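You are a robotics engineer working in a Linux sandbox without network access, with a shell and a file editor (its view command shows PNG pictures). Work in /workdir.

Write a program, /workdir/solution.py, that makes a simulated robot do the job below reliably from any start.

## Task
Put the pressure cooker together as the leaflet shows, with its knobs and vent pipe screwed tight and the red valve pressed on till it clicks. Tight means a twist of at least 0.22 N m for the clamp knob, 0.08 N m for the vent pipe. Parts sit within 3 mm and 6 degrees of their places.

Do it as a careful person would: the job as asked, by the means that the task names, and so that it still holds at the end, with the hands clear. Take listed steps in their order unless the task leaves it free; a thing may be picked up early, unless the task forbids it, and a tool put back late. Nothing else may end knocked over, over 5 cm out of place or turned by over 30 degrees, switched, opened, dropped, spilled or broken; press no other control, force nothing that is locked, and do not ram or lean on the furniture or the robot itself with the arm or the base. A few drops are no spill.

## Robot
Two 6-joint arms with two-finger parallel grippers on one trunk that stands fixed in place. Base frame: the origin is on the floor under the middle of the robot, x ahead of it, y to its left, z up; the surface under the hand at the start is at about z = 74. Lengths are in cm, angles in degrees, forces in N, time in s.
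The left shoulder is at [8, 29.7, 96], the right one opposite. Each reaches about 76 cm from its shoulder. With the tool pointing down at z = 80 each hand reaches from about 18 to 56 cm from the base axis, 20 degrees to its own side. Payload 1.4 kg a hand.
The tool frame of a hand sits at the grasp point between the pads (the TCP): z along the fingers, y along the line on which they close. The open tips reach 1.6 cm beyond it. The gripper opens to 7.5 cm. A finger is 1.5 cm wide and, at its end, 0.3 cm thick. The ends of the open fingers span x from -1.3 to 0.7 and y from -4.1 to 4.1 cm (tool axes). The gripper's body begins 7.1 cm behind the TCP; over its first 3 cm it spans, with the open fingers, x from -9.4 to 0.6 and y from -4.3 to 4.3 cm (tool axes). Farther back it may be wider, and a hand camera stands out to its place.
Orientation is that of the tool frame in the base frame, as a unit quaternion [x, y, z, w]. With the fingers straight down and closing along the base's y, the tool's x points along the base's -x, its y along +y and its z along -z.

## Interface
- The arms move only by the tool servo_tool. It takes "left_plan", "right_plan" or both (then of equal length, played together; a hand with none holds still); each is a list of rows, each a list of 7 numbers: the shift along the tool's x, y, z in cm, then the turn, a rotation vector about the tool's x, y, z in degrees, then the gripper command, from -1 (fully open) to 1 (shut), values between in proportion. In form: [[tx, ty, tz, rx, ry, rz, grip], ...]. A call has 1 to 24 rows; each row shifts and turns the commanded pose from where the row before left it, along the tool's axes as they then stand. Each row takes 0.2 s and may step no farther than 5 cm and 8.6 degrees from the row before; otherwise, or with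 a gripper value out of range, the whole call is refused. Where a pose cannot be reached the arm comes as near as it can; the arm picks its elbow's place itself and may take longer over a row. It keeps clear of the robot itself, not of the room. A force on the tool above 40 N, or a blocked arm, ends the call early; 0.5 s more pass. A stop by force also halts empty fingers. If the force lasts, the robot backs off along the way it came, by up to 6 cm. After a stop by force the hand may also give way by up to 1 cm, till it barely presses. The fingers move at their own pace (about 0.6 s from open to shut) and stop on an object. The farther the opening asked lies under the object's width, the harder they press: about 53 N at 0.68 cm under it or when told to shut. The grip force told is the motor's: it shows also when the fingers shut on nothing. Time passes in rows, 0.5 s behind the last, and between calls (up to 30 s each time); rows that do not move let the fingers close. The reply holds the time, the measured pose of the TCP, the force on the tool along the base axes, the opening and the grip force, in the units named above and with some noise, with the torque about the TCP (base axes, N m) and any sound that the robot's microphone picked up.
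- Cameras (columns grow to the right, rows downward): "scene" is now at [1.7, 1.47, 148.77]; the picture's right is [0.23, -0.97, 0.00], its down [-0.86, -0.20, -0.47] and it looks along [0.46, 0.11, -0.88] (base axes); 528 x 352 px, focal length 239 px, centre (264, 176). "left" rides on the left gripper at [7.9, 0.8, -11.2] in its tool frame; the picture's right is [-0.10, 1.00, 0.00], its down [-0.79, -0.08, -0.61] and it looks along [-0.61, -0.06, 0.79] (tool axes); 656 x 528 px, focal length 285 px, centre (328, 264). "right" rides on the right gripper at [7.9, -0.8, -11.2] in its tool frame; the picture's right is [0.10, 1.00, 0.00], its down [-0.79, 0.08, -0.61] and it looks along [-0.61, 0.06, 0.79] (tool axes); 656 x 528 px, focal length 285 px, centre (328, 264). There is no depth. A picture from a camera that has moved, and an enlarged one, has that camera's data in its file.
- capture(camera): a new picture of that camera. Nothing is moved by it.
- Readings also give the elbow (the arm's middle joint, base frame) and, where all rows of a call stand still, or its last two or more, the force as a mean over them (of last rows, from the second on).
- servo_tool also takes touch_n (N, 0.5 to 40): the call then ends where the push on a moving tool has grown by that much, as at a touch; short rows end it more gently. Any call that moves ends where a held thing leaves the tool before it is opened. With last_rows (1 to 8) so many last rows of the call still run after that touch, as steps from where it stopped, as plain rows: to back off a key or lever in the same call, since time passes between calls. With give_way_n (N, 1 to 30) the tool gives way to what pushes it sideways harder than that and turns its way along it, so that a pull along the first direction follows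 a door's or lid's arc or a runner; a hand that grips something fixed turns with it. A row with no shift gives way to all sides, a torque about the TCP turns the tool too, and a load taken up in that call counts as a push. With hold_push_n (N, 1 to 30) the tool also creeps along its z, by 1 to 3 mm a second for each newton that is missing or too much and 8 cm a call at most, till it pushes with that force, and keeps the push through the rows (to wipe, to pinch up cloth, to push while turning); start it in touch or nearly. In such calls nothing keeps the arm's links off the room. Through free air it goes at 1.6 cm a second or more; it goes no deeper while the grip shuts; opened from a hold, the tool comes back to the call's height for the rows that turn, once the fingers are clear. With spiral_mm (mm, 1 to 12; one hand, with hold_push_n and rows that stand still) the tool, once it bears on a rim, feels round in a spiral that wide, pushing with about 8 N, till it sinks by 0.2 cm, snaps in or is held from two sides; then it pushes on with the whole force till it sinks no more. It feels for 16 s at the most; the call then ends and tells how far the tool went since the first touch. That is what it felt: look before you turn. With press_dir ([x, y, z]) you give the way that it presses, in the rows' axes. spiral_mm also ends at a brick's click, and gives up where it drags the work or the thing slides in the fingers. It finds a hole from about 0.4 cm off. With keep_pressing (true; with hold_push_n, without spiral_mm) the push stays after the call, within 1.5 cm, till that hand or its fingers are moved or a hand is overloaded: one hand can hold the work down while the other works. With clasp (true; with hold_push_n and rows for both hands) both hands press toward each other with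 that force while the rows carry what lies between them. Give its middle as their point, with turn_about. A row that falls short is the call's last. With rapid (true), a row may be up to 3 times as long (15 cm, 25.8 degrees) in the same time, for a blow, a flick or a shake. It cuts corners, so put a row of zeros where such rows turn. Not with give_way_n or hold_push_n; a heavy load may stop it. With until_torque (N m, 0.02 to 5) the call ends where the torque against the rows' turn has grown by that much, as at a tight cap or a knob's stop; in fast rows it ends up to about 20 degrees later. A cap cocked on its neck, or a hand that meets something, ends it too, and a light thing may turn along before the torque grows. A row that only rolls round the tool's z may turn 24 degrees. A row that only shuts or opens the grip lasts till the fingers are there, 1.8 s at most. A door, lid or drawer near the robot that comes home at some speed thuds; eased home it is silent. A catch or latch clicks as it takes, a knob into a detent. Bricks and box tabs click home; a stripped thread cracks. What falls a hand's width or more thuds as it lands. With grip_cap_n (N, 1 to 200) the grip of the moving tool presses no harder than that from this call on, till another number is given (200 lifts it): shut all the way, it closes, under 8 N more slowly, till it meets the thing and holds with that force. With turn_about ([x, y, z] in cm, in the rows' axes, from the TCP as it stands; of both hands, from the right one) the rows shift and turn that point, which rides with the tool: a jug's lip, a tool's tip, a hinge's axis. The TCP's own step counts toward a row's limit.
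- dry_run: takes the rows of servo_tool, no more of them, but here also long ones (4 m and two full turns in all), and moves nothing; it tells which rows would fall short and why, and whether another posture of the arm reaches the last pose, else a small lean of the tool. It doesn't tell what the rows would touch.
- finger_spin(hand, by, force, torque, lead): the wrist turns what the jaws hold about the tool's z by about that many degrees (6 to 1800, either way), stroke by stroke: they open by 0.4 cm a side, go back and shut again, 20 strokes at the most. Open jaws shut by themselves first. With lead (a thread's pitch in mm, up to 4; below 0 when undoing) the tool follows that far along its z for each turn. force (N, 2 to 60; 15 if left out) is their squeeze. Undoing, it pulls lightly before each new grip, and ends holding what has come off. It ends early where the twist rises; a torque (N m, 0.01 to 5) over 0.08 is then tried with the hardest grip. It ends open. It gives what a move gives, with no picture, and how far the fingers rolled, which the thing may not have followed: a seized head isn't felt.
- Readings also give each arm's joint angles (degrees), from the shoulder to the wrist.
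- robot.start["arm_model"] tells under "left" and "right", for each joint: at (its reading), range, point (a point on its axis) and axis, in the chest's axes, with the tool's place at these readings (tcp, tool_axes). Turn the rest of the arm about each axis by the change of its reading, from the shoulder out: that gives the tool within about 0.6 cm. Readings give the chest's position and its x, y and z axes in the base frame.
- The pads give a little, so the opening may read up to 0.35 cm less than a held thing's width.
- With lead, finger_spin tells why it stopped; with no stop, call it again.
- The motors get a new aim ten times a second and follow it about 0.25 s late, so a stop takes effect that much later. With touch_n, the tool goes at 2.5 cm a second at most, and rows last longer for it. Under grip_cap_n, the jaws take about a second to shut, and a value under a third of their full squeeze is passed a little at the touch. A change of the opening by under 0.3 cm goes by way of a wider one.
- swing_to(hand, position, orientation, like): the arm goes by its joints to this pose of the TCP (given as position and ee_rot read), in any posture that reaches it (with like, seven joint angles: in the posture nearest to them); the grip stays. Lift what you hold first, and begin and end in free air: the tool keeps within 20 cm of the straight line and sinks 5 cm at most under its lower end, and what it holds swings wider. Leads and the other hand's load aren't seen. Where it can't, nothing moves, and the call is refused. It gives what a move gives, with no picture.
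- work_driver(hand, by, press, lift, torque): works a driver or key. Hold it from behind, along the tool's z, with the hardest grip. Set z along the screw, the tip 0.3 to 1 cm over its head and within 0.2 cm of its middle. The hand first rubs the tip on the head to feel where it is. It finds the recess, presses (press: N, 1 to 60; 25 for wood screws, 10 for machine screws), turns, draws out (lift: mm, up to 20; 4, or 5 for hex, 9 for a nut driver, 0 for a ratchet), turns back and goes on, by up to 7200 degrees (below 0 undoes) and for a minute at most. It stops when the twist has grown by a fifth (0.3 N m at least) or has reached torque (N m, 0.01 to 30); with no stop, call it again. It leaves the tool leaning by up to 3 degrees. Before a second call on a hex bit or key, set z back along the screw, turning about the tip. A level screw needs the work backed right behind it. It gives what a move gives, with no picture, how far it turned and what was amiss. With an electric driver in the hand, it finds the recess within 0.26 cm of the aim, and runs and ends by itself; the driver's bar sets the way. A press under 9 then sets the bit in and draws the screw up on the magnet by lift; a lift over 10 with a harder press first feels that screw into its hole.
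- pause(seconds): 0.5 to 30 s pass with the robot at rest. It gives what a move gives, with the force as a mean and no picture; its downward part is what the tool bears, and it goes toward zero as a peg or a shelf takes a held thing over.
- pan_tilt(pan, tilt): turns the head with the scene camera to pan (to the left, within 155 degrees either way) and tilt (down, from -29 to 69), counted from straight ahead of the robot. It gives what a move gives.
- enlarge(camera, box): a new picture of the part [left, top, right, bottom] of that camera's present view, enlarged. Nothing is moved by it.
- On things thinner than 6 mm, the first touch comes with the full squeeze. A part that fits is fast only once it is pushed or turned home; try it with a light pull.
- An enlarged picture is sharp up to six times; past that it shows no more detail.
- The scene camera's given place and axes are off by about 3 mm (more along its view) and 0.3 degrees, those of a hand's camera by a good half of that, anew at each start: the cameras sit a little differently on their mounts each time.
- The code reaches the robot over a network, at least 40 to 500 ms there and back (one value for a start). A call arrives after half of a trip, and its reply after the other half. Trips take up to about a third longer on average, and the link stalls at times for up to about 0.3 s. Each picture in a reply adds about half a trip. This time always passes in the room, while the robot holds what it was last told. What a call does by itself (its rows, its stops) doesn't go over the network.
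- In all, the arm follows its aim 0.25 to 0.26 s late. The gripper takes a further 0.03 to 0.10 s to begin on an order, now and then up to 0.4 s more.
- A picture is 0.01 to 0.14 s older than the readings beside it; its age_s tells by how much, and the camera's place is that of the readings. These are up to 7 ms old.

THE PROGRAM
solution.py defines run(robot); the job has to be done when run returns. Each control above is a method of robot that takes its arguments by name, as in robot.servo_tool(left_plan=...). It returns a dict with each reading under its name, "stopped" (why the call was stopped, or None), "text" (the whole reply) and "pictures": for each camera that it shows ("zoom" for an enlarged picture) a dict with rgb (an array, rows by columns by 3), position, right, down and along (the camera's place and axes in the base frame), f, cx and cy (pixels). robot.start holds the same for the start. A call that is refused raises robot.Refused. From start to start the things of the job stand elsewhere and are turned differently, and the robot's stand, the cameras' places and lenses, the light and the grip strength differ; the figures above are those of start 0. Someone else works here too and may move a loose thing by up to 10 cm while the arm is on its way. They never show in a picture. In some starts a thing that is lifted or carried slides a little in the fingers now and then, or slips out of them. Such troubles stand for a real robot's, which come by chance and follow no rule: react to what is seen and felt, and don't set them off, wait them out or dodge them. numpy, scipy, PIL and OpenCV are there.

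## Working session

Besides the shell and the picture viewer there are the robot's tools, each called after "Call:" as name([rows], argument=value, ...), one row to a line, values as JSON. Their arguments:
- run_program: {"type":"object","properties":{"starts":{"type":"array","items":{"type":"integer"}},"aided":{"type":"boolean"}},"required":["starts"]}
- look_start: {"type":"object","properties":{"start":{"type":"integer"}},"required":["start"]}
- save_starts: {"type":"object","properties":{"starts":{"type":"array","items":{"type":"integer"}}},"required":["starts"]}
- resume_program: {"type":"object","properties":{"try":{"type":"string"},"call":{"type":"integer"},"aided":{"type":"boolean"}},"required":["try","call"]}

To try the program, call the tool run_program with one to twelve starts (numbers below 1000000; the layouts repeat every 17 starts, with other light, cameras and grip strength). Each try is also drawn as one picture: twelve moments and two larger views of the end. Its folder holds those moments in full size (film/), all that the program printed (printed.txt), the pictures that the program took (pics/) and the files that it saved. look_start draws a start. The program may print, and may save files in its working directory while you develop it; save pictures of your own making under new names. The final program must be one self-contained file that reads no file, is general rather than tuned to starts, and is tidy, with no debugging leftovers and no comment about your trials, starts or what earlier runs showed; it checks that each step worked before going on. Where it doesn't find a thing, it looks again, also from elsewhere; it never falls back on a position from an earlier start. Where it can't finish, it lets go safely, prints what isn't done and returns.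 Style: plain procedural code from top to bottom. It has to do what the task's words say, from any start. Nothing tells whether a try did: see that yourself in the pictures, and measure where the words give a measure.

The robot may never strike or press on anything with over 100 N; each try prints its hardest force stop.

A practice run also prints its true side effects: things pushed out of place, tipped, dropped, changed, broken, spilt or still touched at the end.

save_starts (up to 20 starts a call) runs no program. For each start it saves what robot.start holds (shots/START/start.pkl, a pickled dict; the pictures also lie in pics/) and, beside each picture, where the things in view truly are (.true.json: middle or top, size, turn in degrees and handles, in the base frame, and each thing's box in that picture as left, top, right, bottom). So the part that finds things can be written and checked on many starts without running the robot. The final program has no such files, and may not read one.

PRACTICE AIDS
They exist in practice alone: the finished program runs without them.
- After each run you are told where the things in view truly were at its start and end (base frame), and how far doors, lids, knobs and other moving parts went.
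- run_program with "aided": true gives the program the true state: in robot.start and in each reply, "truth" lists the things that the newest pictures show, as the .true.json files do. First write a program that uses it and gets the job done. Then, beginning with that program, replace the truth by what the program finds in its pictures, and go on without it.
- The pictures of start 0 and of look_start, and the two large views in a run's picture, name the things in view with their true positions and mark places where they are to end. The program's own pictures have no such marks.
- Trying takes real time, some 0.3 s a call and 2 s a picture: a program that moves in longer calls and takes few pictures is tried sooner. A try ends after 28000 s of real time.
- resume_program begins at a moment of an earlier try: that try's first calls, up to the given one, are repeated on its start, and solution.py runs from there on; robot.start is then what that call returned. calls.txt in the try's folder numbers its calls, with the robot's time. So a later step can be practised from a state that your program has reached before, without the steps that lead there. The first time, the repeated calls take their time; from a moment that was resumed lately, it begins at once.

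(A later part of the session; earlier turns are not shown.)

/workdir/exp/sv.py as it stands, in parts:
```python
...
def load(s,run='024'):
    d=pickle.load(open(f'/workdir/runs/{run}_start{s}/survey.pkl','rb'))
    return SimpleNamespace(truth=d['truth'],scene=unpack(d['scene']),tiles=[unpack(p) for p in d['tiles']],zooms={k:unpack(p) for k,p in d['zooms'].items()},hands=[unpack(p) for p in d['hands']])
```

```bash
cd /workdir; cat src/f_hand.py src/g_screw.py
```

```text
# ---------------------------------------------------------------- gripping

SPINS = np.arange(-180, 180, 7.5)
LEANS = np.arange(0, 46, 5.0)


def use_grip(thing, grip):
    thing.width, thing.grip_height, thing.grip_depth = grip


def grip_on(thing, spin, lean):
    """The tool's pose in a thing's own frame, with a pad on either side of where it is held."""
    T = tool_pose((0, 0, 0), spin, lean)
    point = thing.grip_height * UP - (RING_RADIUS * T[:3, 1] if thing.kind == "ring" else 0)
    return shifted(T, point - T[:3, :3] @ [PAD[0], 0, thing.grip_depth])


def opening_for(thing, spare=0.7):
    return min(FULL_GAP, thing.width + 2 * spare)


def ease_of(job, arm, T, gap, ignore, rise=4.0):
    """How well a tool pose and the way down to it suit the arm, up to 1; below 0 they do not."""
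    slack = min(joints_for(arm, shifted(T, z * UP))[1] for z in (0, rise)) - 0.6
    if slack < 0:
        return slack - 1
    balls = hand_balls(gap)
    balls = np.c_[apply(T, balls[:, :3]), balls[:, 3]]
    bulk, fingers = balls[balls[:, 3] > 0], balls[balls[:, 3] == 0]
    board = job.things["board"]
    beside = room_for(job, np.vstack([fingers + [0, 0, z, 0] for z in (0, 1.2, 2.5)]),
                      [*ignore, board], table=False)
    below = min(distance_to(board, fingers[:, :3]).min(), fingers[:, 2].min() - TABLE_Z)
    margins = np.array([0.4 * slack, room_for(job, bulk, ignore) - 0.6, beside - 0.3, 4 * below - 0.4])
    return margins.min() if margins.min() < 0 else np.minimum(margins, 1).prod()


def hidden_share(job, thing, where, eye):
    """How much of a small thing at `where` the other things hide from the eye."""
    if thing.kind not in SMALL_KINDS:
        return 0.0
    middle = apply(where, thing.shape.middle)
    across = unit(np.cross(eye - middle, UP))
    points = np.array([middle + z * UP + s * across for z in (-0.6, 0.4) for s in (-0.7, 0, 0.7)])
    hidden = np.zeros(len(points), bool)
    for other in job.things.values():
        if other is not thing and norm(other.pose[:3, 3] - middle) < other.shape.size + 8:
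            back = inv(other.pose)
            hidden |= covered(other.shape, apply(back, points), apply(back, eye))
    return hidden.mean()


def ease_table(job, arm, thing, where, spare=0.7, leans=LEANS, rise=4.0):
    """The ease of each grip (spin by lean) on a thing that lies at `where`; 0 where it won't do."""
    table = np.zeros((len(SPINS), len(leans)))
    for i, j in np.ndindex(table.shape):
        T = where @ grip_on(thing, SPINS[i], leans[j])
        if T[2, 2] < -0.6 and abs(T[2, 1]) < 0.15:
            table[i, j] = max(0, ease_of(job, arm, T, opening_for(thing, spare), [thing], rise))
        if table[i, j] > 0:
            aside = abs(wrap(spin_of(T) - heading(where[:3, 3] - arm.foot)))
            table[i, j] *= 1 - 0.002 * aside - 0.006 * abs(180 - lean_of(T) - 15) - abs(T[2, 1])
            table[i, j] *= 1 - 0.8 * hidden_share(job, thing, where, apply(T, arm.camera[:3, 3]))
    return table


def spin_of(T):
    return wrap(heading(T[:3, 1]) - 90)


def holds(job, arm, thing):
    return abs(gap_of(job, arm) - thing.width + 0.1) < 0.4


def rise(job, arm, height):
    here = hand_pose(job, arm)
    return move(job, arm, [raised(arm, here, here[2, 3] + height)], 1.5)


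def let_go(job, arm, spare=0.5):
    """Opens the fingers a little and lifts them clear."""
    arm.held = None
    set_gap(job, arm, min(FULL_GAP, gap_of(job, arm) + 2 * spare))
    rise(job, arm, 4)
    learn_droop(job, arm)


def close_up_of(thing, extra=1.0):
    return around(thing, extra) if thing.kind in SMALL_KINDS else None


def look_before_picking(job, arm, thing):
    """Sees the thing, and makes sure that the loose things round it have not been moved."""
    near = [t for t in job.things.values() if t is not thing and t.found and t.on is None and t.kind != "board"
            and norm(t.pose[:3, 3] - thing.pose[:3, 3]) < 10 + t.shape.size + thing.shape.size]
    for other in near:
        other.doubt = 0.25
    thing.doubt = 0.6
    if not look(job, arm, [thing], close_up_of(thing), also=near):
        raise Upset(f"the {thing.kind} is not where it was")
    for other in near:
        if other.seen > 20 and other.score < 0.45 and other not in job.doubted:
            job.doubted.append(other)
            raise Upset(f"the {other.kind} is not where it was")


def pick(job, arm, thing, grip):
    """Takes a thing with the given grip and lifts it clear."""
    set_gap(job, arm, opening_for(thing))
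    travel(job, arm, raised(arm, thing.pose @ grip, (thing.pose @ grip)[2, 3] + 5))
    look_before_picking(job, arm, thing)
    if ease_of(job, arm, thing.pose @ grip, opening_for(thing), [thing]) < -0.25:
        raise Upset(f"there is no room for that grip on the {thing.kind}")
    for height in (2.5 + (thing.kind == "vent"), 0):
        if settle(job, arm, shifted(thing.pose @ grip, height * UP), touch_n=12):
            raise Upset(f"the fingers met something by the {thing.kind}")
        thing.doubt = 0.3
        if not look(job, arm, [thing], close_up_of(thing)):
            raise Upset(f"the {thing.kind} is not where it was")
    if norm(hand_pose(job, arm)[:3, 3] - (thing.pose @ grip)[:3, 3]) > 0.2:
        settle(job, arm, thing.pose @ grip, within=0.15, touch_n=12)
    dev_report(job, [thing.kind])  # DEV
    arm.taken_at = hand_pose(job, arm)
    set_gap(job, arm, 0)
    arm.held, arm.hold, thing.on = thing, inv(arm.taken_at) @ thing.pose, None
    arm.hold[1, 3] = inv(grip)[1, 3]
    if thing.kind == "ring":
        arm.hold = inv(shifted(grip, (inv(arm.hold) - grip)[2, 3] * UP))
    rise(job, arm, 3)
    learn_droop(job, arm)
    dev_note(job, "picked", thing.kind, "gap", gap_of(job, arm))  # DEV
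    check_hold(job, arm)


def check_hold(job, arm):
    """Makes sure that the thing is still in the fingers, and sees how it lies there."""
    thing = arm.held
    for doubt in (0.2, 0.7):
        thing.doubt = doubt
        if holds(job, arm, thing) and look(job, arm, [thing], close_up_of(thing)):
            dev_note(job, "hold", inv(arm.hold)[:3, 3], "lean", round(180 - lean_of(inv(arm.hold)), 1))  # DEV
            return
    raise Upset(f"the {thing.kind} has slipped")


def set_down(job, arm, T, level=BOARD_Z):
    """Lowers the held thing with the hand over T till it meets that level, and lets go."""
    def landing():
        return shifted(T, (level - apply(T @ arm.hold, arm.held.shape.skin)[:, 2].min()) * UP)

    travel(job, arm, shifted(landing(), 2.5 * UP))
    arm.held.doubt = 0.3
    look(job, arm, [], close_up_of(arm.held))
    settle(job, arm, shifted(landing(), 1.2 * UP), 0.2, touch_n=8)
    move(job, arm, [shifted(landing(), -0.25 * UP)], 0.4, touch_n=6)
    let_go(job, arm, 0.7)


def free_hands(job):
    """Puts back whatever a hand still holds, lets go, and takes the hands up out of the way."""
    for arm in job.arms.values():
        thing = arm.held
        if thing and gap_of(job, arm) > 0.3:
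            rise(job, arm, 2)
            travel(job, arm, shifted(arm.taken_at, 2.5 * UP))
            move(job, arm, [arm.taken_at], 0.4, touch_n=6)
        elif thing:
            thing.found = False
        if thing or hand_pose(job, arm)[2, 3] < 96:
            let_go(job, arm, 0.5 * (arm.grip > 0.99))


# ---------------------------------------------------------------- moving things aside

def arms_for(job, *places):
    """The arms that may reach all these places, the nearest first."""
    spans = {side: max(norm((place - arm.foot)[:2]) for place in places) for side, arm in job.arms.items()}
    return [job.arms[side] for side in sorted(spans, key=spans.get) if spans[side] < 72]


def free_spots(job, arm, thing, count=3):
    """Places on the board, clear of the other things and of the pot's way, the handiest first."""
    board, pot = job.things["board"].pose[:3, 3], job.things["pot"]
    grid = level_grid(board[:2] - BOARD_HALF, board[:2] + BOARD_HALF, BOARD_Z)[::5, ::5]
    points = grid.reshape(-1, 3) + UP
    others = [t for t in job.things.values() if t is not thing and t.kind != "board"]
    room = np.min([distance_to(t, points) - 2 * (t.kind in SMALL_KINDS) for t in others], axis=0)
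    for T in pot_way(job, job.pot_goal):
        room = np.minimum(room, distance_to(Thing("pot", T), points + 5 * UP) - 3)
    room = np.minimum(room, np.linalg.norm(points - pot.pose[:3, 3], axis=1) - 12)
    spans = [np.linalg.norm((points - a.foot)[:, :2], axis=1) for a in (arm, job.arms["left"])]
    worth = 30 + np.minimum(room, 5) - sum(0.3 * np.maximum(np.abs(span - 36) - 8, 0) for span in spans)
    worth *= (room > 1) & (spans[0] < 58) & over_board(job, points, 3.5)
    return [spot for height, spot in peaks(worth.reshape(grid.shape[:2]), grid, count, 5) if height > 0]


def plan_standing_up(job, arm, thing):
    """The best way for an arm to move a small part to a free spot and as near upright as it can.

    Gives its worth, the grip, and the tool's pose at the spot; or None.
    """
    tilted = lean_of(thing.pose) > 20
    own_leans = np.arange(-180, 180, 5.0) if tilted else LEANS
    leans = np.arange(-45, 46, 5.0) if tilted else LEANS
    here = ease_table(job, arm, thing, thing.pose, leans=own_leans)
    askew = np.abs(wrap(own_leans[:, None] - leans))
    best = None
    for spot in free_spots(job, arm, thing) if here.any() else []:
        there = ease_table(job, arm, thing, pose(spot), leans=leans)
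        ease = np.outer(here.max(0), there.max(0))
        worth = np.where(ease > 0, ease ** 0.25 - 0.02 * np.maximum(askew - 10 * tilted, 0) * (5 - 4 * tilted), -99)
        i, j = np.unravel_index(worth.argmax(), worth.shape)
        if ease[i, j] > 0 and (best is None or worth[i, j] > best[0] + 0.1):
            best = (worth[i, j], grip_on(thing, SPINS[here[:, i].argmax()], own_leans[i]),
                    pose(spot) @ grip_on(thing, SPINS[there[:, j].argmax()], leans[j]))
        if best and best[0] > 0.6:
            break
    return best


def plan_shifting(job, arm, thing):
    """The same for a large thing, which is to come nearer and, if it is the lid, in line with the pot."""
    here = ease_table(job, arm, thing, thing.pose)
    start, yaw = thing.pose[:3, 3], heading(thing.pose[:3, 0])
    error = wrap(heading(job.things["pot"].pose[:3, 0]) - yaw) * (thing.kind == "lid")
    shifts = level_grid((-12, -12), (12.1, 12.1), BOARD_Z - start[2])[::15, ::15].reshape(-1, 3)
    spots = [spot for spot in start + shifts if over_board(job, spot, 8)] if here.any() else []
    options = sorted((abs(wrap(error - turn)) + 3 * max(norm((spot - arm.foot)[:2]) - 44, 0), turn, *spot)
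                     for spot in spots for turn in SPINS if abs(turn) <= 120)
    tables = {}
    for cost, turn, *spot in options:
        where = level_pose(spot, yaw + turn)
        if min(thing_room(job, thing, shifted(where, z * UP), [job.things["board"]]) for z in (0, 1.5)) < 1.15:
            continue
        if tuple(spot) not in tables:
            tables[tuple(spot)] = ease_table(job, arm, thing, level_pose(spot, yaw))
        ease = here * np.roll(tables[tuple(spot)], -round(turn / 7.5), axis=0)
        i, j = np.unravel_index(ease.argmax(), ease.shape)
        if ease[i, j] > min(0.1, 0.3 * here.max()):
            grip = grip_on(thing, SPINS[i], LEANS[j])
            return -cost, grip, where @ grip
        if len(tables) > 5:
            break
    return None


def set_aside(job, thing):
    """Moves a thing to where it is easier to take up, and stands it up; tells whether it could."""
    small = thing.kind in SMALL_KINDS
    if small:
        use_grip(thing, MIDDLE_GRIPS[thing.kind])
    plans = [((plan_standing_up if small else plan_shifting)(job, arm, thing), arm)
             for arm in arms_for(job, thing.pose[:3, 3])]
    plans = sorted((plan for plan in plans if plan[0]), key=lambda plan: -plan[0][0])
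    if plans:
        (worth, grip, T), arm = plans[0]
        dev_note(job, "set_aside", thing.kind, arm.side, round(worth, 2), "from tilt", round(lean_of(thing.pose)), "to", (T @ inv(grip))[:3, 3], "tilt", round(lean_of(T @ inv(grip))), "yaw", round(heading((T @ inv(grip))[:3, 0])), "tool", rotvec(thing.pose @ grip @ inv(tool_pose((0, 0, 0), 0, 0))), rotvec(T @ inv(tool_pose((0, 0, 0), 0, 0))))  # DEV
        pick(job, arm, thing, grip)
        set_down(job, arm, T)
    return bool(plans)


# ---------------------------------------------------------------- screwing

# The twist (N m) at which a fast stroke ends, and the reading, which includes the wrist's own
# friction, at which a part is tight.
SNUG_TWIST = dict(knob=0.25, vent=0.12)
TIGHT_TWIST = dict(knob=0.34, vent=0.26)


def off_seat(job, name):
    """How far a part is beside its seat's axis, how high over the seat, and how much it leans."""
    base, seat, _, _ = SEATS[name]
    relative = inv(job.things[base].pose @ seat) @ job.things[name].pose
    return norm(relative[:2, 3]), relative[2, 3], lean_of(relative)


def best_stroke(job, arm, thing):
    """The longest clockwise stroke that the arm has room for: its worth, lean, first and last spin."""
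    table = ease_table(job, arm, thing, pose(thing.pose[:3, 3]), 0.5, rise=2.0)
    strokes = [(-999, 0, 0, 0)]
    for j, lean in enumerate(LEANS):
        free = np.flatnonzero(table[:, j] > 0.02)
        for run in np.split(free, np.flatnonzero(np.diff(free) > 1) + 1):
            if len(run) > 2:
                middle, half = SPINS[run].mean(), min(np.ptp(SPINS[run]), 180) / 2
                strokes.append((2 * half - 2 * lean, lean, middle + half, middle - half))
    return max(strokes)


def look_on_stud(job, arm, thing, doubt):
    pot = job.things["pot"]
    for spread in (doubt, 0.8):
        thing.doubt, pot.doubt = 0.5 * spread, spread
        if look(job, arm, [thing, pot], around(thing, 1.5)):
            return
    raise Upset(f"the {thing.kind} is not to be seen in its place")


def come_over(job, thing):
    """Brings the open fingers of the handier arm down round a mounted part; gives arm and stroke."""
    worth, lean, first, last, side = max((*best_stroke(job, arm, thing), arm.side) for arm in job.arms.values())
    if first == last:
        raise Unfinished(f"neither hand can get at the {thing.kind}")
    arm, grip = job.arms[side], grip_on(thing, (first + last) / 2, lean)
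    dev_note(job, "come_over", thing.kind, side, lean, first, last)  # DEV
    for other in job.arms.values():
        if other is not arm:
            park(job, other)
    set_gap(job, arm, opening_for(thing, 0.5))
    travel(job, arm, raised(arm, pose(thing.pose[:3, 3]) @ grip, thing.pose[2, 3] + thing.grip_height + 4.5))
    for height in (3, 0):
        look_on_stud(job, arm, thing, 0.3)
        if settle(job, arm, pose(thing.pose[:3, 3] + height * UP) @ grip, 0.15, touch_n=10):
            raise Upset(f"the fingers met something by the {thing.kind}")
    return arm, lean, first, last


def take_hold(job, arm, thing, spin, lean):
    """Swings the open fingers round a mounted part to a spin, looks, and shuts them on it."""
    was = spin_of(hand_pose(job, arm))
    spins = np.linspace(was, spin, int(abs(spin - was) / 8) + 2)
    move(job, arm, [pose(thing.pose[:3, 3]) @ grip_on(thing, s, lean) for s in spins])
    look_on_stud(job, arm, thing, 0.25)
    learn_droop(job, arm)
    settle(job, arm, pose(thing.pose[:3, 3]) @ grip_on(thing, spin, lean), within=0.2)
    set_gap(job, arm, 0)
    if not holds(job, arm, thing):
        raise Upset(f"the fingers missed the {thing.kind}")


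def turn(job, arm, about, angle, shift, **options):
    """Turns the hand about an upright axis, shifting it on the way."""
    start = hand_pose(job, arm)
    parts = np.linspace(0, 1, int(abs(angle) / 8) + 2)[1:]
    return move(job, arm, [shifted(turned(start, t * angle * UP, about), t * shift) for t in parts], **options)


def twist_on(job, arm):
    """The torque against a clockwise turn, as a mean while the hand stands still."""
    play(job, arm, [[0, 0, 0, 0, 0, 0, arm.grip]] * 5)
    return reading(job, arm, "wrist_torque")[2]


def creep_tight(job, arm, thing, most):
    """Turns on by small steps, feeling the twist after each; tells whether the part came tight."""
    start, axis, wanted, hard_steps = hand_pose(job, arm), thing.pose[:3, 3], TIGHT_TWIST[thing.kind], 0
    for angle in np.arange(3, most, 3.0):
        move(job, arm, [turned(start, -angle * UP, axis)])
        twist = twist_on(job, arm)
        dev_note(job, "creep", angle, twist)  # DEV
        hard_steps += int(twist >= wanted) + int(twist >= wanted + 0.07)
        if hard_steps > 1:
            return True
    return False


def screw(job, name, grip, turns, tighten=False, snug=False):
    """Turns a part clockwise stroke by stroke till it has been wound by `turns` or comes snug.

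    With `tighten` it goes on from there; tells whether the part came tight, or else snug.
    """
    thing = job.things[name]
    use_grip(thing, grip)
    arm, lean, first, last = come_over(job, thing)
    home, done = thing.pose[:3, 3].copy(), False
    while not done and thing.wound < 360 * turns:
        take_hold(job, arm, thing, first, lean)
        dev_screw(job, name)  # DEV
        start = spin_of(hand_pose(job, arm))
        if snug and off_seat(job, name)[1] < 0.35:
            done, snug = creep_tight(job, arm, thing, min(first - last, 50)), False
        else:
            back = (home - thing.pose[:3, 3]) * [1, 1, 0]
            snug = bool(turn(job, arm, thing.pose[:3, 3], last - first, back - 0.1 * UP,
                             until_torque=SNUG_TWIST[thing.kind] if grip is PIPE_GRIP else SNUG_TWIST["knob"]))
            done = snug and not tighten
            if not snug:
                put(job, job.things["pot"], shifted(job.things["pot"].pose, back))
        thing.wound += start - spin_of(hand_pose(job, arm))
        set_gap(job, arm, opening_for(thing, 0.5))
    rise(job, arm, 4.5)
    learn_droop(job, arm)
    return done
```

```bash
cd /workdir; cat src/h_steps.py src/z_main.py src/y_dev.py
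```

```text
# ---------------------------------------------------------------- bringing the pot within reach

def pot_way(job, goal):
    """Poses that the pot goes through on its way to the goal."""
    pot = job.things["pot"]
    way = goal - pot.pose[:3, 3]
    return [shifted(pot.pose, t * way) for t in np.linspace(0, 1, int(norm(way) / 2) + 2)]


def in_the_way(job, goal, margin):
    """The loose things that the pot would come nearer to than `margin`, and than it is now."""
    pot, blocking = job.things["pot"], []
    for thing in job.things.values():
        if thing.found and thing.on is None and thing.kind not in ("board", "pot"):
            skin = apply(thing.pose, thing.shape.skin)
            rooms = [distance_to(Thing("pot", T), skin).min() for T in pot_way(job, goal)]
            if min(rooms) < min(margin, rooms[0] - 0.2) and norm(thing.pose[:2, 3] - pot.pose[:2, 3]) > 8:
                blocking.append(thing)
    return blocking


def strain_at(job, place):
    """By how much the hands would have to stretch to work on a pot at that place."""
    left, right = job.arms["left"].foot, job.arms["right"].foot
    farthest = max(norm((place + offset - left)[:2]) for offset in ([0, -STUD_Y, 0], [PIN_X + 1, 0, 0]))
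    return max(farthest - 54, 0) + max(norm((place - right)[:2]) - 56, 0)


def choose_pot_goal(job):
    """Where on the board both hands can work on the pot, with the least to clear out of its way."""
    start, middle = job.things["pot"].pose[:3, 3], job.things["board"].pose[:2, 3]
    half = BOARD_HALF - [8.6, 13]
    places = level_grid(middle - half, middle + half, start[2])[::5, ::5].reshape(-1, 3)
    best = (strain_at(job, start) - 1.5, start)
    for cost, place in sorted(((strain_at(job, p) + 0.05 * norm(p - start), p) for p in places), key=lambda c: c[0]):
        if cost < best[0]:
            cost += sum(0.8 if t.kind in SMALL_KINDS else 99 for t in in_the_way(job, place, 2.5))
            best = min(best, (cost, place), key=lambda c: c[0])
    return best[1]


def draw_pot(job):
    """Slides the pot to its goal over the board, with the shut fingers hooked inside its rim."""
    pot = job.things["pot"]
    arm = min(job.arms.values(), key=lambda a: max(norm(p - a.foot) for p in (pot.pose[:3, 3], job.pot_goal)))
    set_gap(job, arm, 0)
    for height in (4.5, 2.5):
        way = (job.pot_goal - pot.pose[:3, 3]) * [1, 1, 0]
        inside = pot.pose[:3, 3] + 3.5 * unit(way) + (RING_SEAT - 0.8) * UP
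        hooks = [tool_pose(inside, heading(inside + way / 2 - arm.foot), lean) for lean in LEANS[2:]]
        hook = next((T for T in hooks if min(joints_for(arm, shifted(T, s + 4.5 * UP))[1]
                                             for s in (0, way + 4 * unit(way))) > 1), hooks[-1])
        travel(job, arm, shifted(hook, height * UP))
        pot.doubt = 0.4
        if not look(job, arm, [pot]):
            raise Upset("the pot is not where it was")
    free = next((d for d in np.arange(0, 6, 0.1) if hand_room(job, shifted(hook, d * unit(way)), 0) < 0.1), 4)
    if move(job, arm, [hook], 1.0, touch_n=10):
        raise Upset("the fingers met the pot")
    end = shifted(hook, way + free * unit(way))
    if not move(job, arm, [end], 0.8):
        move(job, arm, [shifted(end, (end - hand_pose(job, arm))[:3, 3] * [1, 1, 0])], 0.8)
    put(job, pot, shifted(pot.pose, (hand_pose(job, arm)[:3, 3] - end[:3, 3] + way) * [1, 1, 0]))
    back = shifted(hand_pose(job, arm), -2 * unit(way))
    move(job, arm, [back, shifted(back, 5 * UP)], 1.5)
    pot.doubt = 0.8
    look(job, arm, [pot], overhead=around(pot))
    dev_report(job, ["pot"])  # DEV


def pot_within_reach(job):
    """Takes the next step towards having the pot where the hands can work; tells if it is there."""
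    pot = job.things["pot"]
    job.pot_goal = choose_pot_goal(job)
    dev_note(job, "pot", pot.pose[:3, 3], "goal", job.pot_goal)  # DEV
    if norm(job.pot_goal - pot.pose[:3, 3]) < 1:
        return True
    blocking = in_the_way(job, job.pot_goal, 2.5)
    if not blocking:
        draw_pot(job)
    elif not any(set_aside(job, thing) for thing in blocking):
        raise Unfinished(f"the {blocking[0].kind} is in the pot's way")
    return False


# ---------------------------------------------------------------- putting parts on

def upright_at(seat, like):
    """The seat's pose, spun about its axis to come as near as it can to the pose `like`."""
    return shifted(turned(like, turn_onto(like[:3, 2], seat[:3, 2])), seat[:3, 3] - like[:3, 3])


def over_seat(job, name, height):
    """The pose for the held part at a height over its seat."""
    base, seat, _, _ = SEATS[name]
    goal = shifted(job.things[base].pose @ seat, height * UP)
    return goal if name == "lid" else upright_at(goal, job.things[name].pose)


def plan_carry(job, name):
    """The best way to take a part straight to its seat: ease, arm, grip and the part's pose there."""
    thing, (base, seat, clear, _) = job.things[name], SEATS[name]
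    seat = shifted(job.things[base].pose @ seat, (name == "ring") * UP)
    leans = LEANS[1:6] if name == "valve" else LEANS
    plans = [(0, None, None, None)]
    for arm in arms_for(job, thing.pose[:3, 3], seat[:3, 3]):
        here = ease_table(job, arm, thing, thing.pose, leans=leans)
        there = ease_table(job, arm, thing, seat, 0.5, leans, clear + 1.1)
        if name == "lid":
            i, j = np.unravel_index((here * there).argmax(), here.shape)
            k = i
        else:
            j = (here.max(0) * there.max(0)).argmax()
            i, k = here[:, j].argmax(), there[:, j].argmax()
        plans.append((here[i, j] * there[k, j], arm, grip_on(thing, SPINS[i], leans[j]),
                      job.things[base].pose @ SEATS[name][1] @ level_pose((0, 0, 0), SPINS[k] - SPINS[i])))
        dev_note(job, "plan", name, arm.side, round(here[i, j], 2), round(there[k, j], 2), "lean", leans[j], "yaw", round(spin_of(thing.pose @ plans[-1][2])), "to", round(spin_of(plans[-1][3] @ plans[-1][2])), "best there", round(there.max(), 2))  # DEV
        if plans[-1][0] > 0.3:
            break
    return max(plans, key=lambda plan: plan[0])


def look_at_work(job, arm, name):
    """Sees the held part and what it goes on, from the hand and from above."""
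    thing, pot, base = job.things[name], job.things["pot"], job.things[SEATS[name][0]]
    overhead = np.vstack([around(pot, 0), around(thing, 0)])
    for doubt in (0.15, 0.7):
        base.doubt = 0.06
        thing.doubt = pot.doubt = doubt
        if holds(job, arm, thing) and look(job, arm, [thing, pot], close_up_of(thing, 1.5), overhead,
                                           also=[base] * (base is not pot)):
            return
    raise Upset(f"the {name} or the pot is not where it should be")


def line_up(job, arm, name, height, within=0.1):
    """Holds the part at a height over its seat, by sight."""
    for attempt in range(6):
        goal = over_seat(job, name, height)
        miss = twist_between(goal, arm.held.pose)
        dev_note(job, "line_up", name, height, "miss", miss[:3], np.degrees(miss[3:]))  # DEV
        if attempt and norm(miss[:2]) < within + 0.01 * attempt and abs(miss[2]) < 0.3 and norm(miss[3:]) < 0.02:
            return
        settle(job, arm, goal @ inv(arm.hold), within, touch_n=8)
        look_at_work(job, arm, name)


def lower(job, arm, name, height):
    """Lowers the held part to a height over its seat, or till it bears on something."""
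    stop = move(job, arm, [over_seat(job, name, height) @ inv(arm.hold)], 0.4, touch_n=8)
    lack = off_seat(job, name)[1] - height
    if stop and lack > 0.45:
        move(job, arm, [shifted(hand_pose(job, arm), -lack * UP)], 0.4, touch_n=8)
    dev_note(job, "lowered", name, np.array(off_seat(job, name)), reading(job, arm, "wrist_force"))  # DEV


def slip_over(job, arm, name):
    """Gets the held part over its stud, pin or rim and lowers it to where it rests."""
    _, _, clear, rest = SEATS[name]
    for _ in range(4):
        line_up(job, arm, name, clear + 0.6)
        if name == "basket":
            line_up(job, arm, name, 1.5)
        lower(job, arm, name, {"ring": 0.2, "valve": 0.4}.get(name, rest - 0.1))
        if off_seat(job, name)[1] < max(clear - 0.3, 0.6):
            return
        rise(job, arm, 1.2)
        look_at_work(job, arm, name)
    raise Upset(f"the {name} does not go on")


def has_clicked(job):
    return any(sound in line for line in job.heard for sound in ("snap", "click"))


def press_home(job, arm):
    """Presses the gripped valve straight down till it clicks, or bears more than that should take."""
    start = hand_pose(job, arm)
    for depth in np.arange(0.3, 3.5, 0.3):
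        if has_clicked(job) or reading(job, arm, "wrist_force")[2] > 26:
            break
        move(job, arm, [shifted(start, -depth * UP)], 0.3)
        dev_note(job, "press", round(depth, 1), reading(job, arm, "wrist_force"))  # DEV
    move(job, arm, [hand_pose(job, arm)])


def is_on(job, name):
    """Whether the part, as last seen, sits on its seat, or on the thread that leads down to it."""
    beside, height, lean = off_seat(job, name)
    _, _, clear, rest = SEATS[name]
    if rest:
        return beside < 0.35 and -0.3 < height < clear - 0.3 and lean < 12
    if name == "valve":
        return beside < 0.5 and height < 0.8 and lean < 20
    yaw = wrap(heading(job.things["lid"].pose[:3, 0]) - heading(job.things["pot"].pose[:3, 0])) * (name == "lid")
    return beside < 0.24 and abs(height) < 0.28 and abs(yaw) < 3 and lean < (5 if name == "weight" else 1.5)


def see_mounted(job, arm, name):
    """Looks at a part that has just been let go, and takes note of whether it is on."""
    thing, pot = job.things[name], job.things["pot"]
    thing.on, thing.doubt, pot.doubt = None, 0.3, 0.2
    seen = look(job, arm, [thing, pot], close_up_of(thing, 1.5), around(pot))
    dev_note(job, "mounted", name, seen, np.array(off_seat(job, name)), is_on(job, name)); dev_report(job, [thing.kind, "pot"])  # DEV
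    if seen and is_on(job, name):
        thing.on = job.things[SEATS[name][0]]
    return thing.on is not None


def put_on(job, name):
    """Takes the next step towards having a part on its seat; tells whether it is there."""
    thing, (base, _, clear, rest) = job.things[name], SEATS[name]
    if thing.on is None and thing.kind in SMALL_KINDS and is_on(job, name):
        thing.on = job.things[base]
    if thing.on:
        return True
    use_grip(thing, GRIPS[thing.kind])
    if thing.kind in SMALL_KINDS and lean_of(thing.pose) > 3:
        thing.pose = thing.pose @ level_pose((0, 0, 0), heading(thing.pose[2, :2]))
    ease, arm, grip, seated = plan_carry(job, name)
    if ease < 0.04 / (1 + 9 * job.shifts.count(name)):
        job.shifts.append(name)
        neighbours = [t for t in job.things.values() if t.kind in SMALL_KINDS and t.on is None
                      and norm(t.pose[:3, 3] - thing.pose[:3, 3]) < thing.shape.size + 6]
        if any(set_aside(job, t) for t in dict.fromkeys([thing, *neighbours])):
            return False
        if ease <= 0:
            raise Unfinished(f"neither hand can take up the {name}")
        use_grip(thing, GRIPS[thing.kind])
    pick(job, arm, thing, grip)
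    thing.wound, job.heard = 0.0, []
    travel(job, arm, shifted(seated, (clear + 1.6) * UP) @ inv(arm.hold))
    look_at_work(job, arm, name)
    slip_over(job, arm, name)
    if name == "valve":
        press_home(job, arm)
    let_go(job, arm)
    thing.pose = over_seat(job, name, rest)
    return see_mounted(job, arm, name)


# ---------------------------------------------------------------- the steps of the leaflet

def put_in_pot(job, name):
    return pot_within_reach(job) and put_on(job, name)


def tighten_knobs(job, _):
    """Runs one knob most of the way down first, so that the other does not tilt the lid."""
    if job.things["left knob"].wound < 360 * 4:
        screw(job, "left knob", GRIPS["knob"], 4.3)
    for name, snug in (("right knob", False), ("left knob", False), ("right knob", True)):
        if not screw(job, name, GRIPS["knob"], 12, tighten=True, snug=snug):
            raise Unfinished(f"the {name} does not come tight")
    for name in ("left knob", "right knob"):
        job.things[name].pose = over_seat(job, name, 0)
    return True


def tighten_vent(job, name):
    """Runs the vent down by its thin pipe, where the fingers have room, and tightens it by its body."""
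    if job.things[name].wound < 360 * 3:
        screw(job, name, PIPE_GRIP, 4.2)
    if not screw(job, name, GRIPS["vent"], 7, tighten=True, snug=True):
        raise Unfinished(f"the {name} does not come tight")
    job.things[name].pose = over_seat(job, name, 0)
    return True


def fit_valve(job, name):
    """Puts the valve on; grips and presses it again if it has not clicked or sits askew."""
    if not put_on(job, name):
        return False
    valve = job.things[name]
    for attempt in range(5):
        _, height, lean = off_seat(job, name)
        if height < 0.25 and lean < 3.5 and (has_clicked(job) or attempt):
            return True
        use_grip(valve, GRIPS["valve"])
        arm, tool_lean, first, last = come_over(job, valve)
        take_hold(job, arm, valve, (first, last)[attempt % 2], tool_lean)
        job.heard = [] if height >= 0.25 else job.heard
        press_home(job, arm)
        let_go(job, arm)
        if not see_mounted(job, arm, name):
            return False
    raise Unfinished("the valve does not sit straight")


STEPS = [
    ("basket put in", put_in_pot, "basket"),
    ("ring laid in", put_in_pot, "ring"),
    ("lid put on", put_in_pot, "lid"),
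    ("left knob put on", put_on, "left knob"),
    ("right knob put on", put_on, "right knob"),
    ("knobs tightened", tighten_knobs, "pot"),
    ("vent pipe put on", put_on, "vent pipe"),
    ("vent pipe tightened", tighten_vent, "vent pipe"),
    ("valve pressed on", fit_valve, "valve"),
    ("weight put on", put_on, "weight"),
]


def carry_out(job, step, name, rounds=14):
    """Repeats a step, each time after a fresh survey, till it has worked."""
    needed, job.doubted, trouble = [job.things["pot"], job.things[name]], [], "it would not work"
    for _ in range(rounds):
        try:
            free_hands(job)
            survey(job, needed)
            if not all(thing.found for thing in needed):
                raise Unfinished(f"the {name} or the pot is nowhere to be seen")
            dev_checkpoint(job, DEV.calls)  # DEV
            if step(job, name):
                return
        except (Upset, job.robot.Refused) as upset:
            trouble = str(upset)
            print(f"Trying again: {trouble}.")
            for arm in job.arms.values():
                arm.spread = arm.spread + np.diag((0.3 * ERROR_SPREAD) ** 2)
    raise Unfinished(trouble)


def run(robot):
    job = SimpleNamespace(robot=robot, now=robot.start, things={}, heard=[], shifts=[], doubted=[])
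    resumed = dev_resume(robot)  # DEV
    if resumed: job = resumed  # DEV
    else:  # DEV
      job.todo = [title for title, _, _ in STEPS]  # DEV
      job.arms = {side: make_arm(robot.start, side) for side in ("left", "right")}
    try:
        if not resumed:  # DEV
          get_bearings(job)
        for title, step, name in STEPS:
            if title not in job.todo: continue  # DEV
            carry_out(job, step, name)
            job.todo.remove(title)
            dev_note(job, "DONE", title)  # DEV
            if name == "lid":
                del job.things["basket"], job.things["ring"]
        print("The cooker is assembled.")
    except (Unfinished, Upset, robot.Refused) as trouble:
        print(f"Stopped: {trouble}. Not done: {', '.join(job.todo)}.")
    try:
        free_hands(job)
        for arm in job.arms.values():
            park(job, arm)
    except (Upset, robot.Refused) as trouble:
        print(f"The hands could not be taken clear: {trouble}.")
    dev_final(job)  # DEV


# ---- development aids (not in the final program)
import os, pickle, time, copy
np.set_printoptions(precision=2, suppress=True, linewidth=170)
DEV = SimpleNamespace(calls=0, looks=0, t0=time.time(), verbose=False, keep=False)

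def dev_count(job): DEV.calls += 1
def dev_note(job, *words): print(f"[{DEV.calls} {job.now['time_s']:.0f}s]", *words)
def dev_call(job, arm, rows):
    DEV.calls += 1
    extra = [l for l in job.now['text'].split('\n') if not l.startswith(('left_', 'right_', 'time_s', 'chest', 'head pan', 'left joints', 'right joints'))]
    if job.now['stopped'] or extra or DEV.verbose:
        dev_note(job, 'call', len(rows), hand_pose(job, arm)[:3, 3], 'F', reading(job, arm, 'wrist_force'), 'T', reading(job, arm, 'wrist_torque'), 'gap', gap_of(job, arm), job.now['stopped'] or '', extra or '')
def dev_overlay(v, things, s=1):
    im = cv2.resize((255 * (v.rgb / 255.) ** .7).astype(np.uint8), None, fx=s, fy=s, interpolation=cv2.INTER_CUBIC)
    edge = cv2.resize(cv2.morphologyEx(v.hidden, cv2.MORPH_GRADIENT, np.ones((2, 2), np.uint8)), im.shape[1::-1], interpolation=cv2.INTER_NEAREST); im[edge > 0] = (90, 120, 255)
    for t in things:
        for u in project(v, visible_edges(v, t, things)[0]) * s:
            cv2.circle(im, (int((u[0] - .5) * 16), int((u[1] - .5) * 16)), 12, (0, 255, 0) if t.score > LEAST_SCORE else (255, 0, 255), -1, cv2.LINE_AA, 4)
    return im
def dev_save(name, ims):
    os.makedirs('looks', exist_ok=True)
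    cv2.imwrite(f'looks/{DEV.calls:04d}_{name}.jpg', np.hstack(ims)[..., ::-1], [cv2.IMWRITE_JPEG_QUALITY, 85])
def dev_truth(job):
    out = {}
    for o in job.now.get('truth') or []:
        out.setdefault({'pot': 'pot', 'basket': 'basket', 'ring': 'ring', 'lid': 'lid', 'weight': 'weight', 'knob': 'knob', 'pipe': 'vent', 'valve': 'valve', 'board': 'board'}.get(o['name'].split()[-1], 'x'), []).append(o)
    return out
def dev_look(job, arm, views, things, before, everything, found):
    tries, poses = DEV.fit
    now = [m.pose for m in views + things]
    for m, p in zip(views + things, poses): m.pose = p
    moved = {id(t): t.pose[:3, 3] - b[:3, 3] for t, b in zip(everything, before[len(views):])}
    T = views[0].pose @ inv(arm.camera); B = before[0] @ inv(arm.camera)
    dev_note(job, 'look', 'OK' if found else 'FAIL', tries, 'hand', T[:3, 3] - B[:3, 3], rotvec(T @ inv(B)), ' '.join(f"{t.kind}:{t.score:.2f}/{t.seen}" + (f"({norm(moved[id(t)]):.2f})" if norm(moved[id(t)]) > .1 else '') for t in things if t.seen))
    ims = [dev_overlay(v, things, 1)[::-1, ::-1] if v.size[1] > 400 else dev_overlay(v, things, 1.5) for v in views]
    dev_save(arm.side, [np.pad(i, ((0, max(0, 528 - len(i))), (0, 0), (0, 0)))[:528] for i in ims])
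    if DEV.keep:
        pickle.dump(([(cv2.imencode('.jpg', v.rgb, [cv2.IMWRITE_JPEG_QUALITY, 97])[1], v.pose, v.f, v.centre, cv2.imencode('.png', v.hidden)[1], v.fine) for v in views], [(t.kind, t.pose, t in things, t is arm.held) for t in everything], job.now.get('truth'), T), open(f'looks/{DEV.calls:04d}.pkl', 'wb'))
    for m, p in zip(views + things, now): m.pose = p
def dev_report(job, kinds):
    tr = dev_truth(job)
    for t in job.things.values():
        if t.kind in kinds and t.kind in tr:
            c = apply(t.pose, [0, 0, t.shape.skin[:, 2].max() / 2]); o = min(tr[t.kind], key=lambda o: norm(c - o['centre']))
            dev_note(job, '  TRUTH', t.kind, o['centre'], 'yaw', o['yaw'], 'tilt', o['tilt'], '| mine', c, round(heading(t.pose[:3, 0]) - 90, 1), round(lean_of(t.pose), 1))
class DevP(pickle.Pickler):
    def reducer_override(self, o):
        if isinstance(o, Thing): return (SimpleNamespace, (), dict(vars(o), shape=None))
        return NotImplemented
def dev_checkpoint(job, name):
    dev_note(job, '=== CHECKPOINT', name)
    state = {k: v for k, v in vars(job).items() if k not in ('robot', 'now')}
    with open(f'cp_{name}.pkl', 'wb') as f: DevP(f).dump((DEV.calls, state))
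def dev_resume(robot):
    if robot.start['time_s'] < 0.5: return None
    DEV.calls, state = pickle.load(open(open('/workdir/resume.txt').read().strip(), 'rb'))
    job = SimpleNamespace(robot=robot, now=robot.start, **state)
    new = {}
    for n, t in job.things.items():
        new[id(t)] = T = Thing(t.kind, t.pose); vars(T).update({k: v for k, v in vars(t).items() if k != 'shape'}); T._old = t; job.things[n] = T
    for t in job.things.values(): t.on = new.get(id(t.on)); del t._old
    job.doubted = []
    for a in job.arms.values(): a.held = new.get(id(a.held))
    return job
def dev_scene(job):
    job.now = {**job.now, **job.robot.capture(camera="scene")}; dev_count(job)
    job.things = dev_things(job)
    job.scene = make_view(job.now['pictures']['scene'])
    T = list(job.things.values())
    views = [scene_view(job, around(t)) for t in T if t.kind in ('pot', 'ring', 'lid')] + [job.scene]
    fit_edges(views, T, [freedom(views, [.5] * 3, [.4] * 3)], (10, 7, 5, 3.5, 2.5, 1.8, 1.3))
    dev_save('scene', [dev_overlay(v, T) for v in views])
def dev_things(job):
    things = {}
    for kind, L in dev_truth(job).items():
        for k, o in enumerate(L):
            if kind == 'x': continue
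            z = BOARD_Z if kind == 'board' else o['foot_top_z'][0]
            things[kind + (str(k) if kind == 'knob' else '')] = Thing(kind, level_pose([*o['centre'][:2], z], (o['yaw'] + 90) * (kind in ('pot', 'lid', 'board'))))
    if 'board' not in things: things['board'] = Thing('board', shifted(things['pot'].pose, [-2, -2, 0]))
    return things
def dev_screw(job, name):
    t = job.things[name]; pot = job.things['pot']; tr = dev_truth(job)
    o = min(tr.get(t.kind, [None]), key=lambda o: o and norm(t.pose[:3, 3] - o['centre'])); p = tr.get('pot', [None])[0]
    dev_note(job, f'stroke {name} {t.wound:.0f} off', np.array(off_seat(job, name)), 'pot', pot.pose[:2, 3], round(heading(pot.pose[:3, 0]), 1), *(['TRUE', o['foot_top_z'][0], 'tilt', o['tilt'], 'rel yaw', wrap(o['yaw'] - p['yaw'])] if o and p else []))
def dev_survey(job, views):
    T = [t for t in job.things.values() if t.found]
    dev_note(job, 'SURVEY', ' '.join(f"{n}:" + (f"{t.pose[0, 3]:.1f},{t.pose[1, 3]:.1f},{t.pose[2, 3]:.1f}" + (f"/{lean_of(t.pose):.0f}" if lean_of(t.pose) > 3 else '') + (f"y{heading(t.pose[:3, 0]):.0f}" if t.kind in ('pot', 'lid') else '') if t.found else 'MISSING') for n, t in job.things.items() if t.on is None))
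    dev_save('survey', [dev_overlay(v, T) for v in views[::-1]])
    if getattr(DEV, 'cands', None): dev_save('cands', [np.pad(c, ((0, 220 - len(c)), (0, 0), (0, 0))) for c in DEV.cands]); DEV.cands = []
def dev_final(job):
    job.now = {**job.now, **job.robot.capture(camera='scene')}
    print('FINAL', [(o['name'].split()[-1], o['centre'], o['yaw'], o['tilt']) for o in job.now.get('truth') or [] if o['centre'][0] < 75 and abs(o['centre'][1]) < 65], 'real', round(time.time() - DEV.t0), 'cpu', round(time.process_time()))
def dev_found(job, view, place, trials, merits):
    dev_note(job, 'cand', place[:2], ' | '.join(f"{t.kind} {m:.0f} {t.score:.2f}/{t.seen} tilt {lean_of(t.pose):.0f} margin {t.rival:.0f}" for t, m in zip(trials, merits)))
    t = trials[np.argmax(merits)]; c = np.clip(project(view, place), 60, view.size - 60).astype(int)
    DEV.cands = getattr(DEV, 'cands', []) + [dev_overlay(view, [t], 2)[2 * c[1] - 110:2 * c[1] + 110, 2 * c[0] - 110:2 * c[0] + 110]]
```

```bash
cd /workdir; ls shots/0 shots/0/pics; python3 - <<'E'
import json
d=json.load(open('/workdir/shots/12/pics/000_scene.true.json')) if True else None
L=d if isinstance(d,list) else d.get('things',d)
for o in L: print(o)
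E
cat exp/sv.py
```

```text
shots/0:
pics
start.pkl

shots/0/pics:
000_left.json
000_left.png
000_left.true.json
000_right.json
000_right.png
000_right.true.json
000_scene.json
000_scene.png
000_scene.true.json
{'name': 'pressure cooker pot', 'centre': [56.1, 8.4, 81.5], 'size': [25.6, 18.2, 12.6], 'yaw': -90.0, 'tilt': 0, 'foot_top_z': [75.2, 87.8], 'box': [227, 129, 276, 174]}
{'name': 'steamer basket', 'centre': [45.0, -13.6, 79.1], 'size': [14.4, 14.4, 7.8], 'yaw': -90.0, 'tilt': 0, 'foot_top_z': [75.2, 83.0], 'box': [294, 165, 327, 199]}
{'name': 'sealing ring', 'centre': [61.4, -25.7, 76.4], 'size': [17.2, 17.2, 0.8], 'yaw': -90.0, 'tilt': 0, 'foot_top_z': [76.0, 76.8], 'box': [315, 148, 347, 171]}
{'name': 'pressure cooker lid', 'centre': [59.0, 48.3, 77.9], 'size': [24.0, 17.8, 5.5], 'yaw': -47.0, 'tilt': 0, 'foot_top_z': [75.2, 80.7], 'box': [146, 137, 196, 162]}
{'name': 'pressure weight', 'centre': [33.8, 32.4, 75.4], 'size': [2.8, 2.8, 2.9], 'yaw': -92.0, 'tilt': 90, 'foot_top_z': [73.8, 77.0], 'box': [187, 195, 196, 204]}
{'name': 'clamp knob', 'centre': [45.8, 34.4, 76.5], 'size': [3.6, 3.6, 2.6], 'yaw': -63.0, 'tilt': 0, 'foot_top_z': [75.2, 77.8], 'box': [189, 167, 198, 176]}
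{'name': 'clamp knob', 'centre': [47.9, 40.1, 76.5], 'size': [3.6, 3.6, 2.6], 'yaw': -148.0, 'tilt': 0, 'foot_top_z': [75.2, 77.8], 'box': [177, 162, 187, 171]}
{'name': 'vent pipe', 'centre': [34.1, 42.2, 75.1], 'size': [2.4, 2.3, 4.0], 'yaw': 77.0, 'tilt': 90, 'foot_top_z': [73.5, 76.8], 'box': [164, 191, 173, 201]}
{'name': 'safety valve', 'centre': [41.7, 18.0, 76.1], 'size': [1.8, 1.8, 1.9], 'yaw': -90.0, 'tilt': 0, 'foot_top_z': [75.2, 77.1]}
{'name': 'draining board', 'centre': [54.1, 6.4, 75.0], 'size': [88.0, 34.0, 2.0], 'yaw': -90.0, 'tilt': 0, 'foot_top_z': [74.0, 76.0], 'box': [152, 131, 369, 210]}
import sys; sys.path.insert(0,'/workdir')
from lib import *
def unpack(p):
    rgb=cv2.imdecode(p[0],1); v=make_view(dict(rgb=rgb,position=p[1][:3,3],right=p[1][:3,0],down=p[1][:3,1],along=p[1][:3,2],f=p[2],cx=p[3][0],cy=p[3][1])); v.hidden=cv2.imdecode(p[4],0); return v
def load(s,run='024'):
    d=pickle.load(open(f'/workdir/runs/{run}_start{s}/survey.pkl','rb'))
    return SimpleNamespace(truth=d['truth'],scene=unpack(d['scene']),tiles=[unpack(p) for p in d['tiles']],zooms={k:unpack(p) for k,p in d['zooms'].items()},hands=[unpack(p) for p in d['hands']])
```

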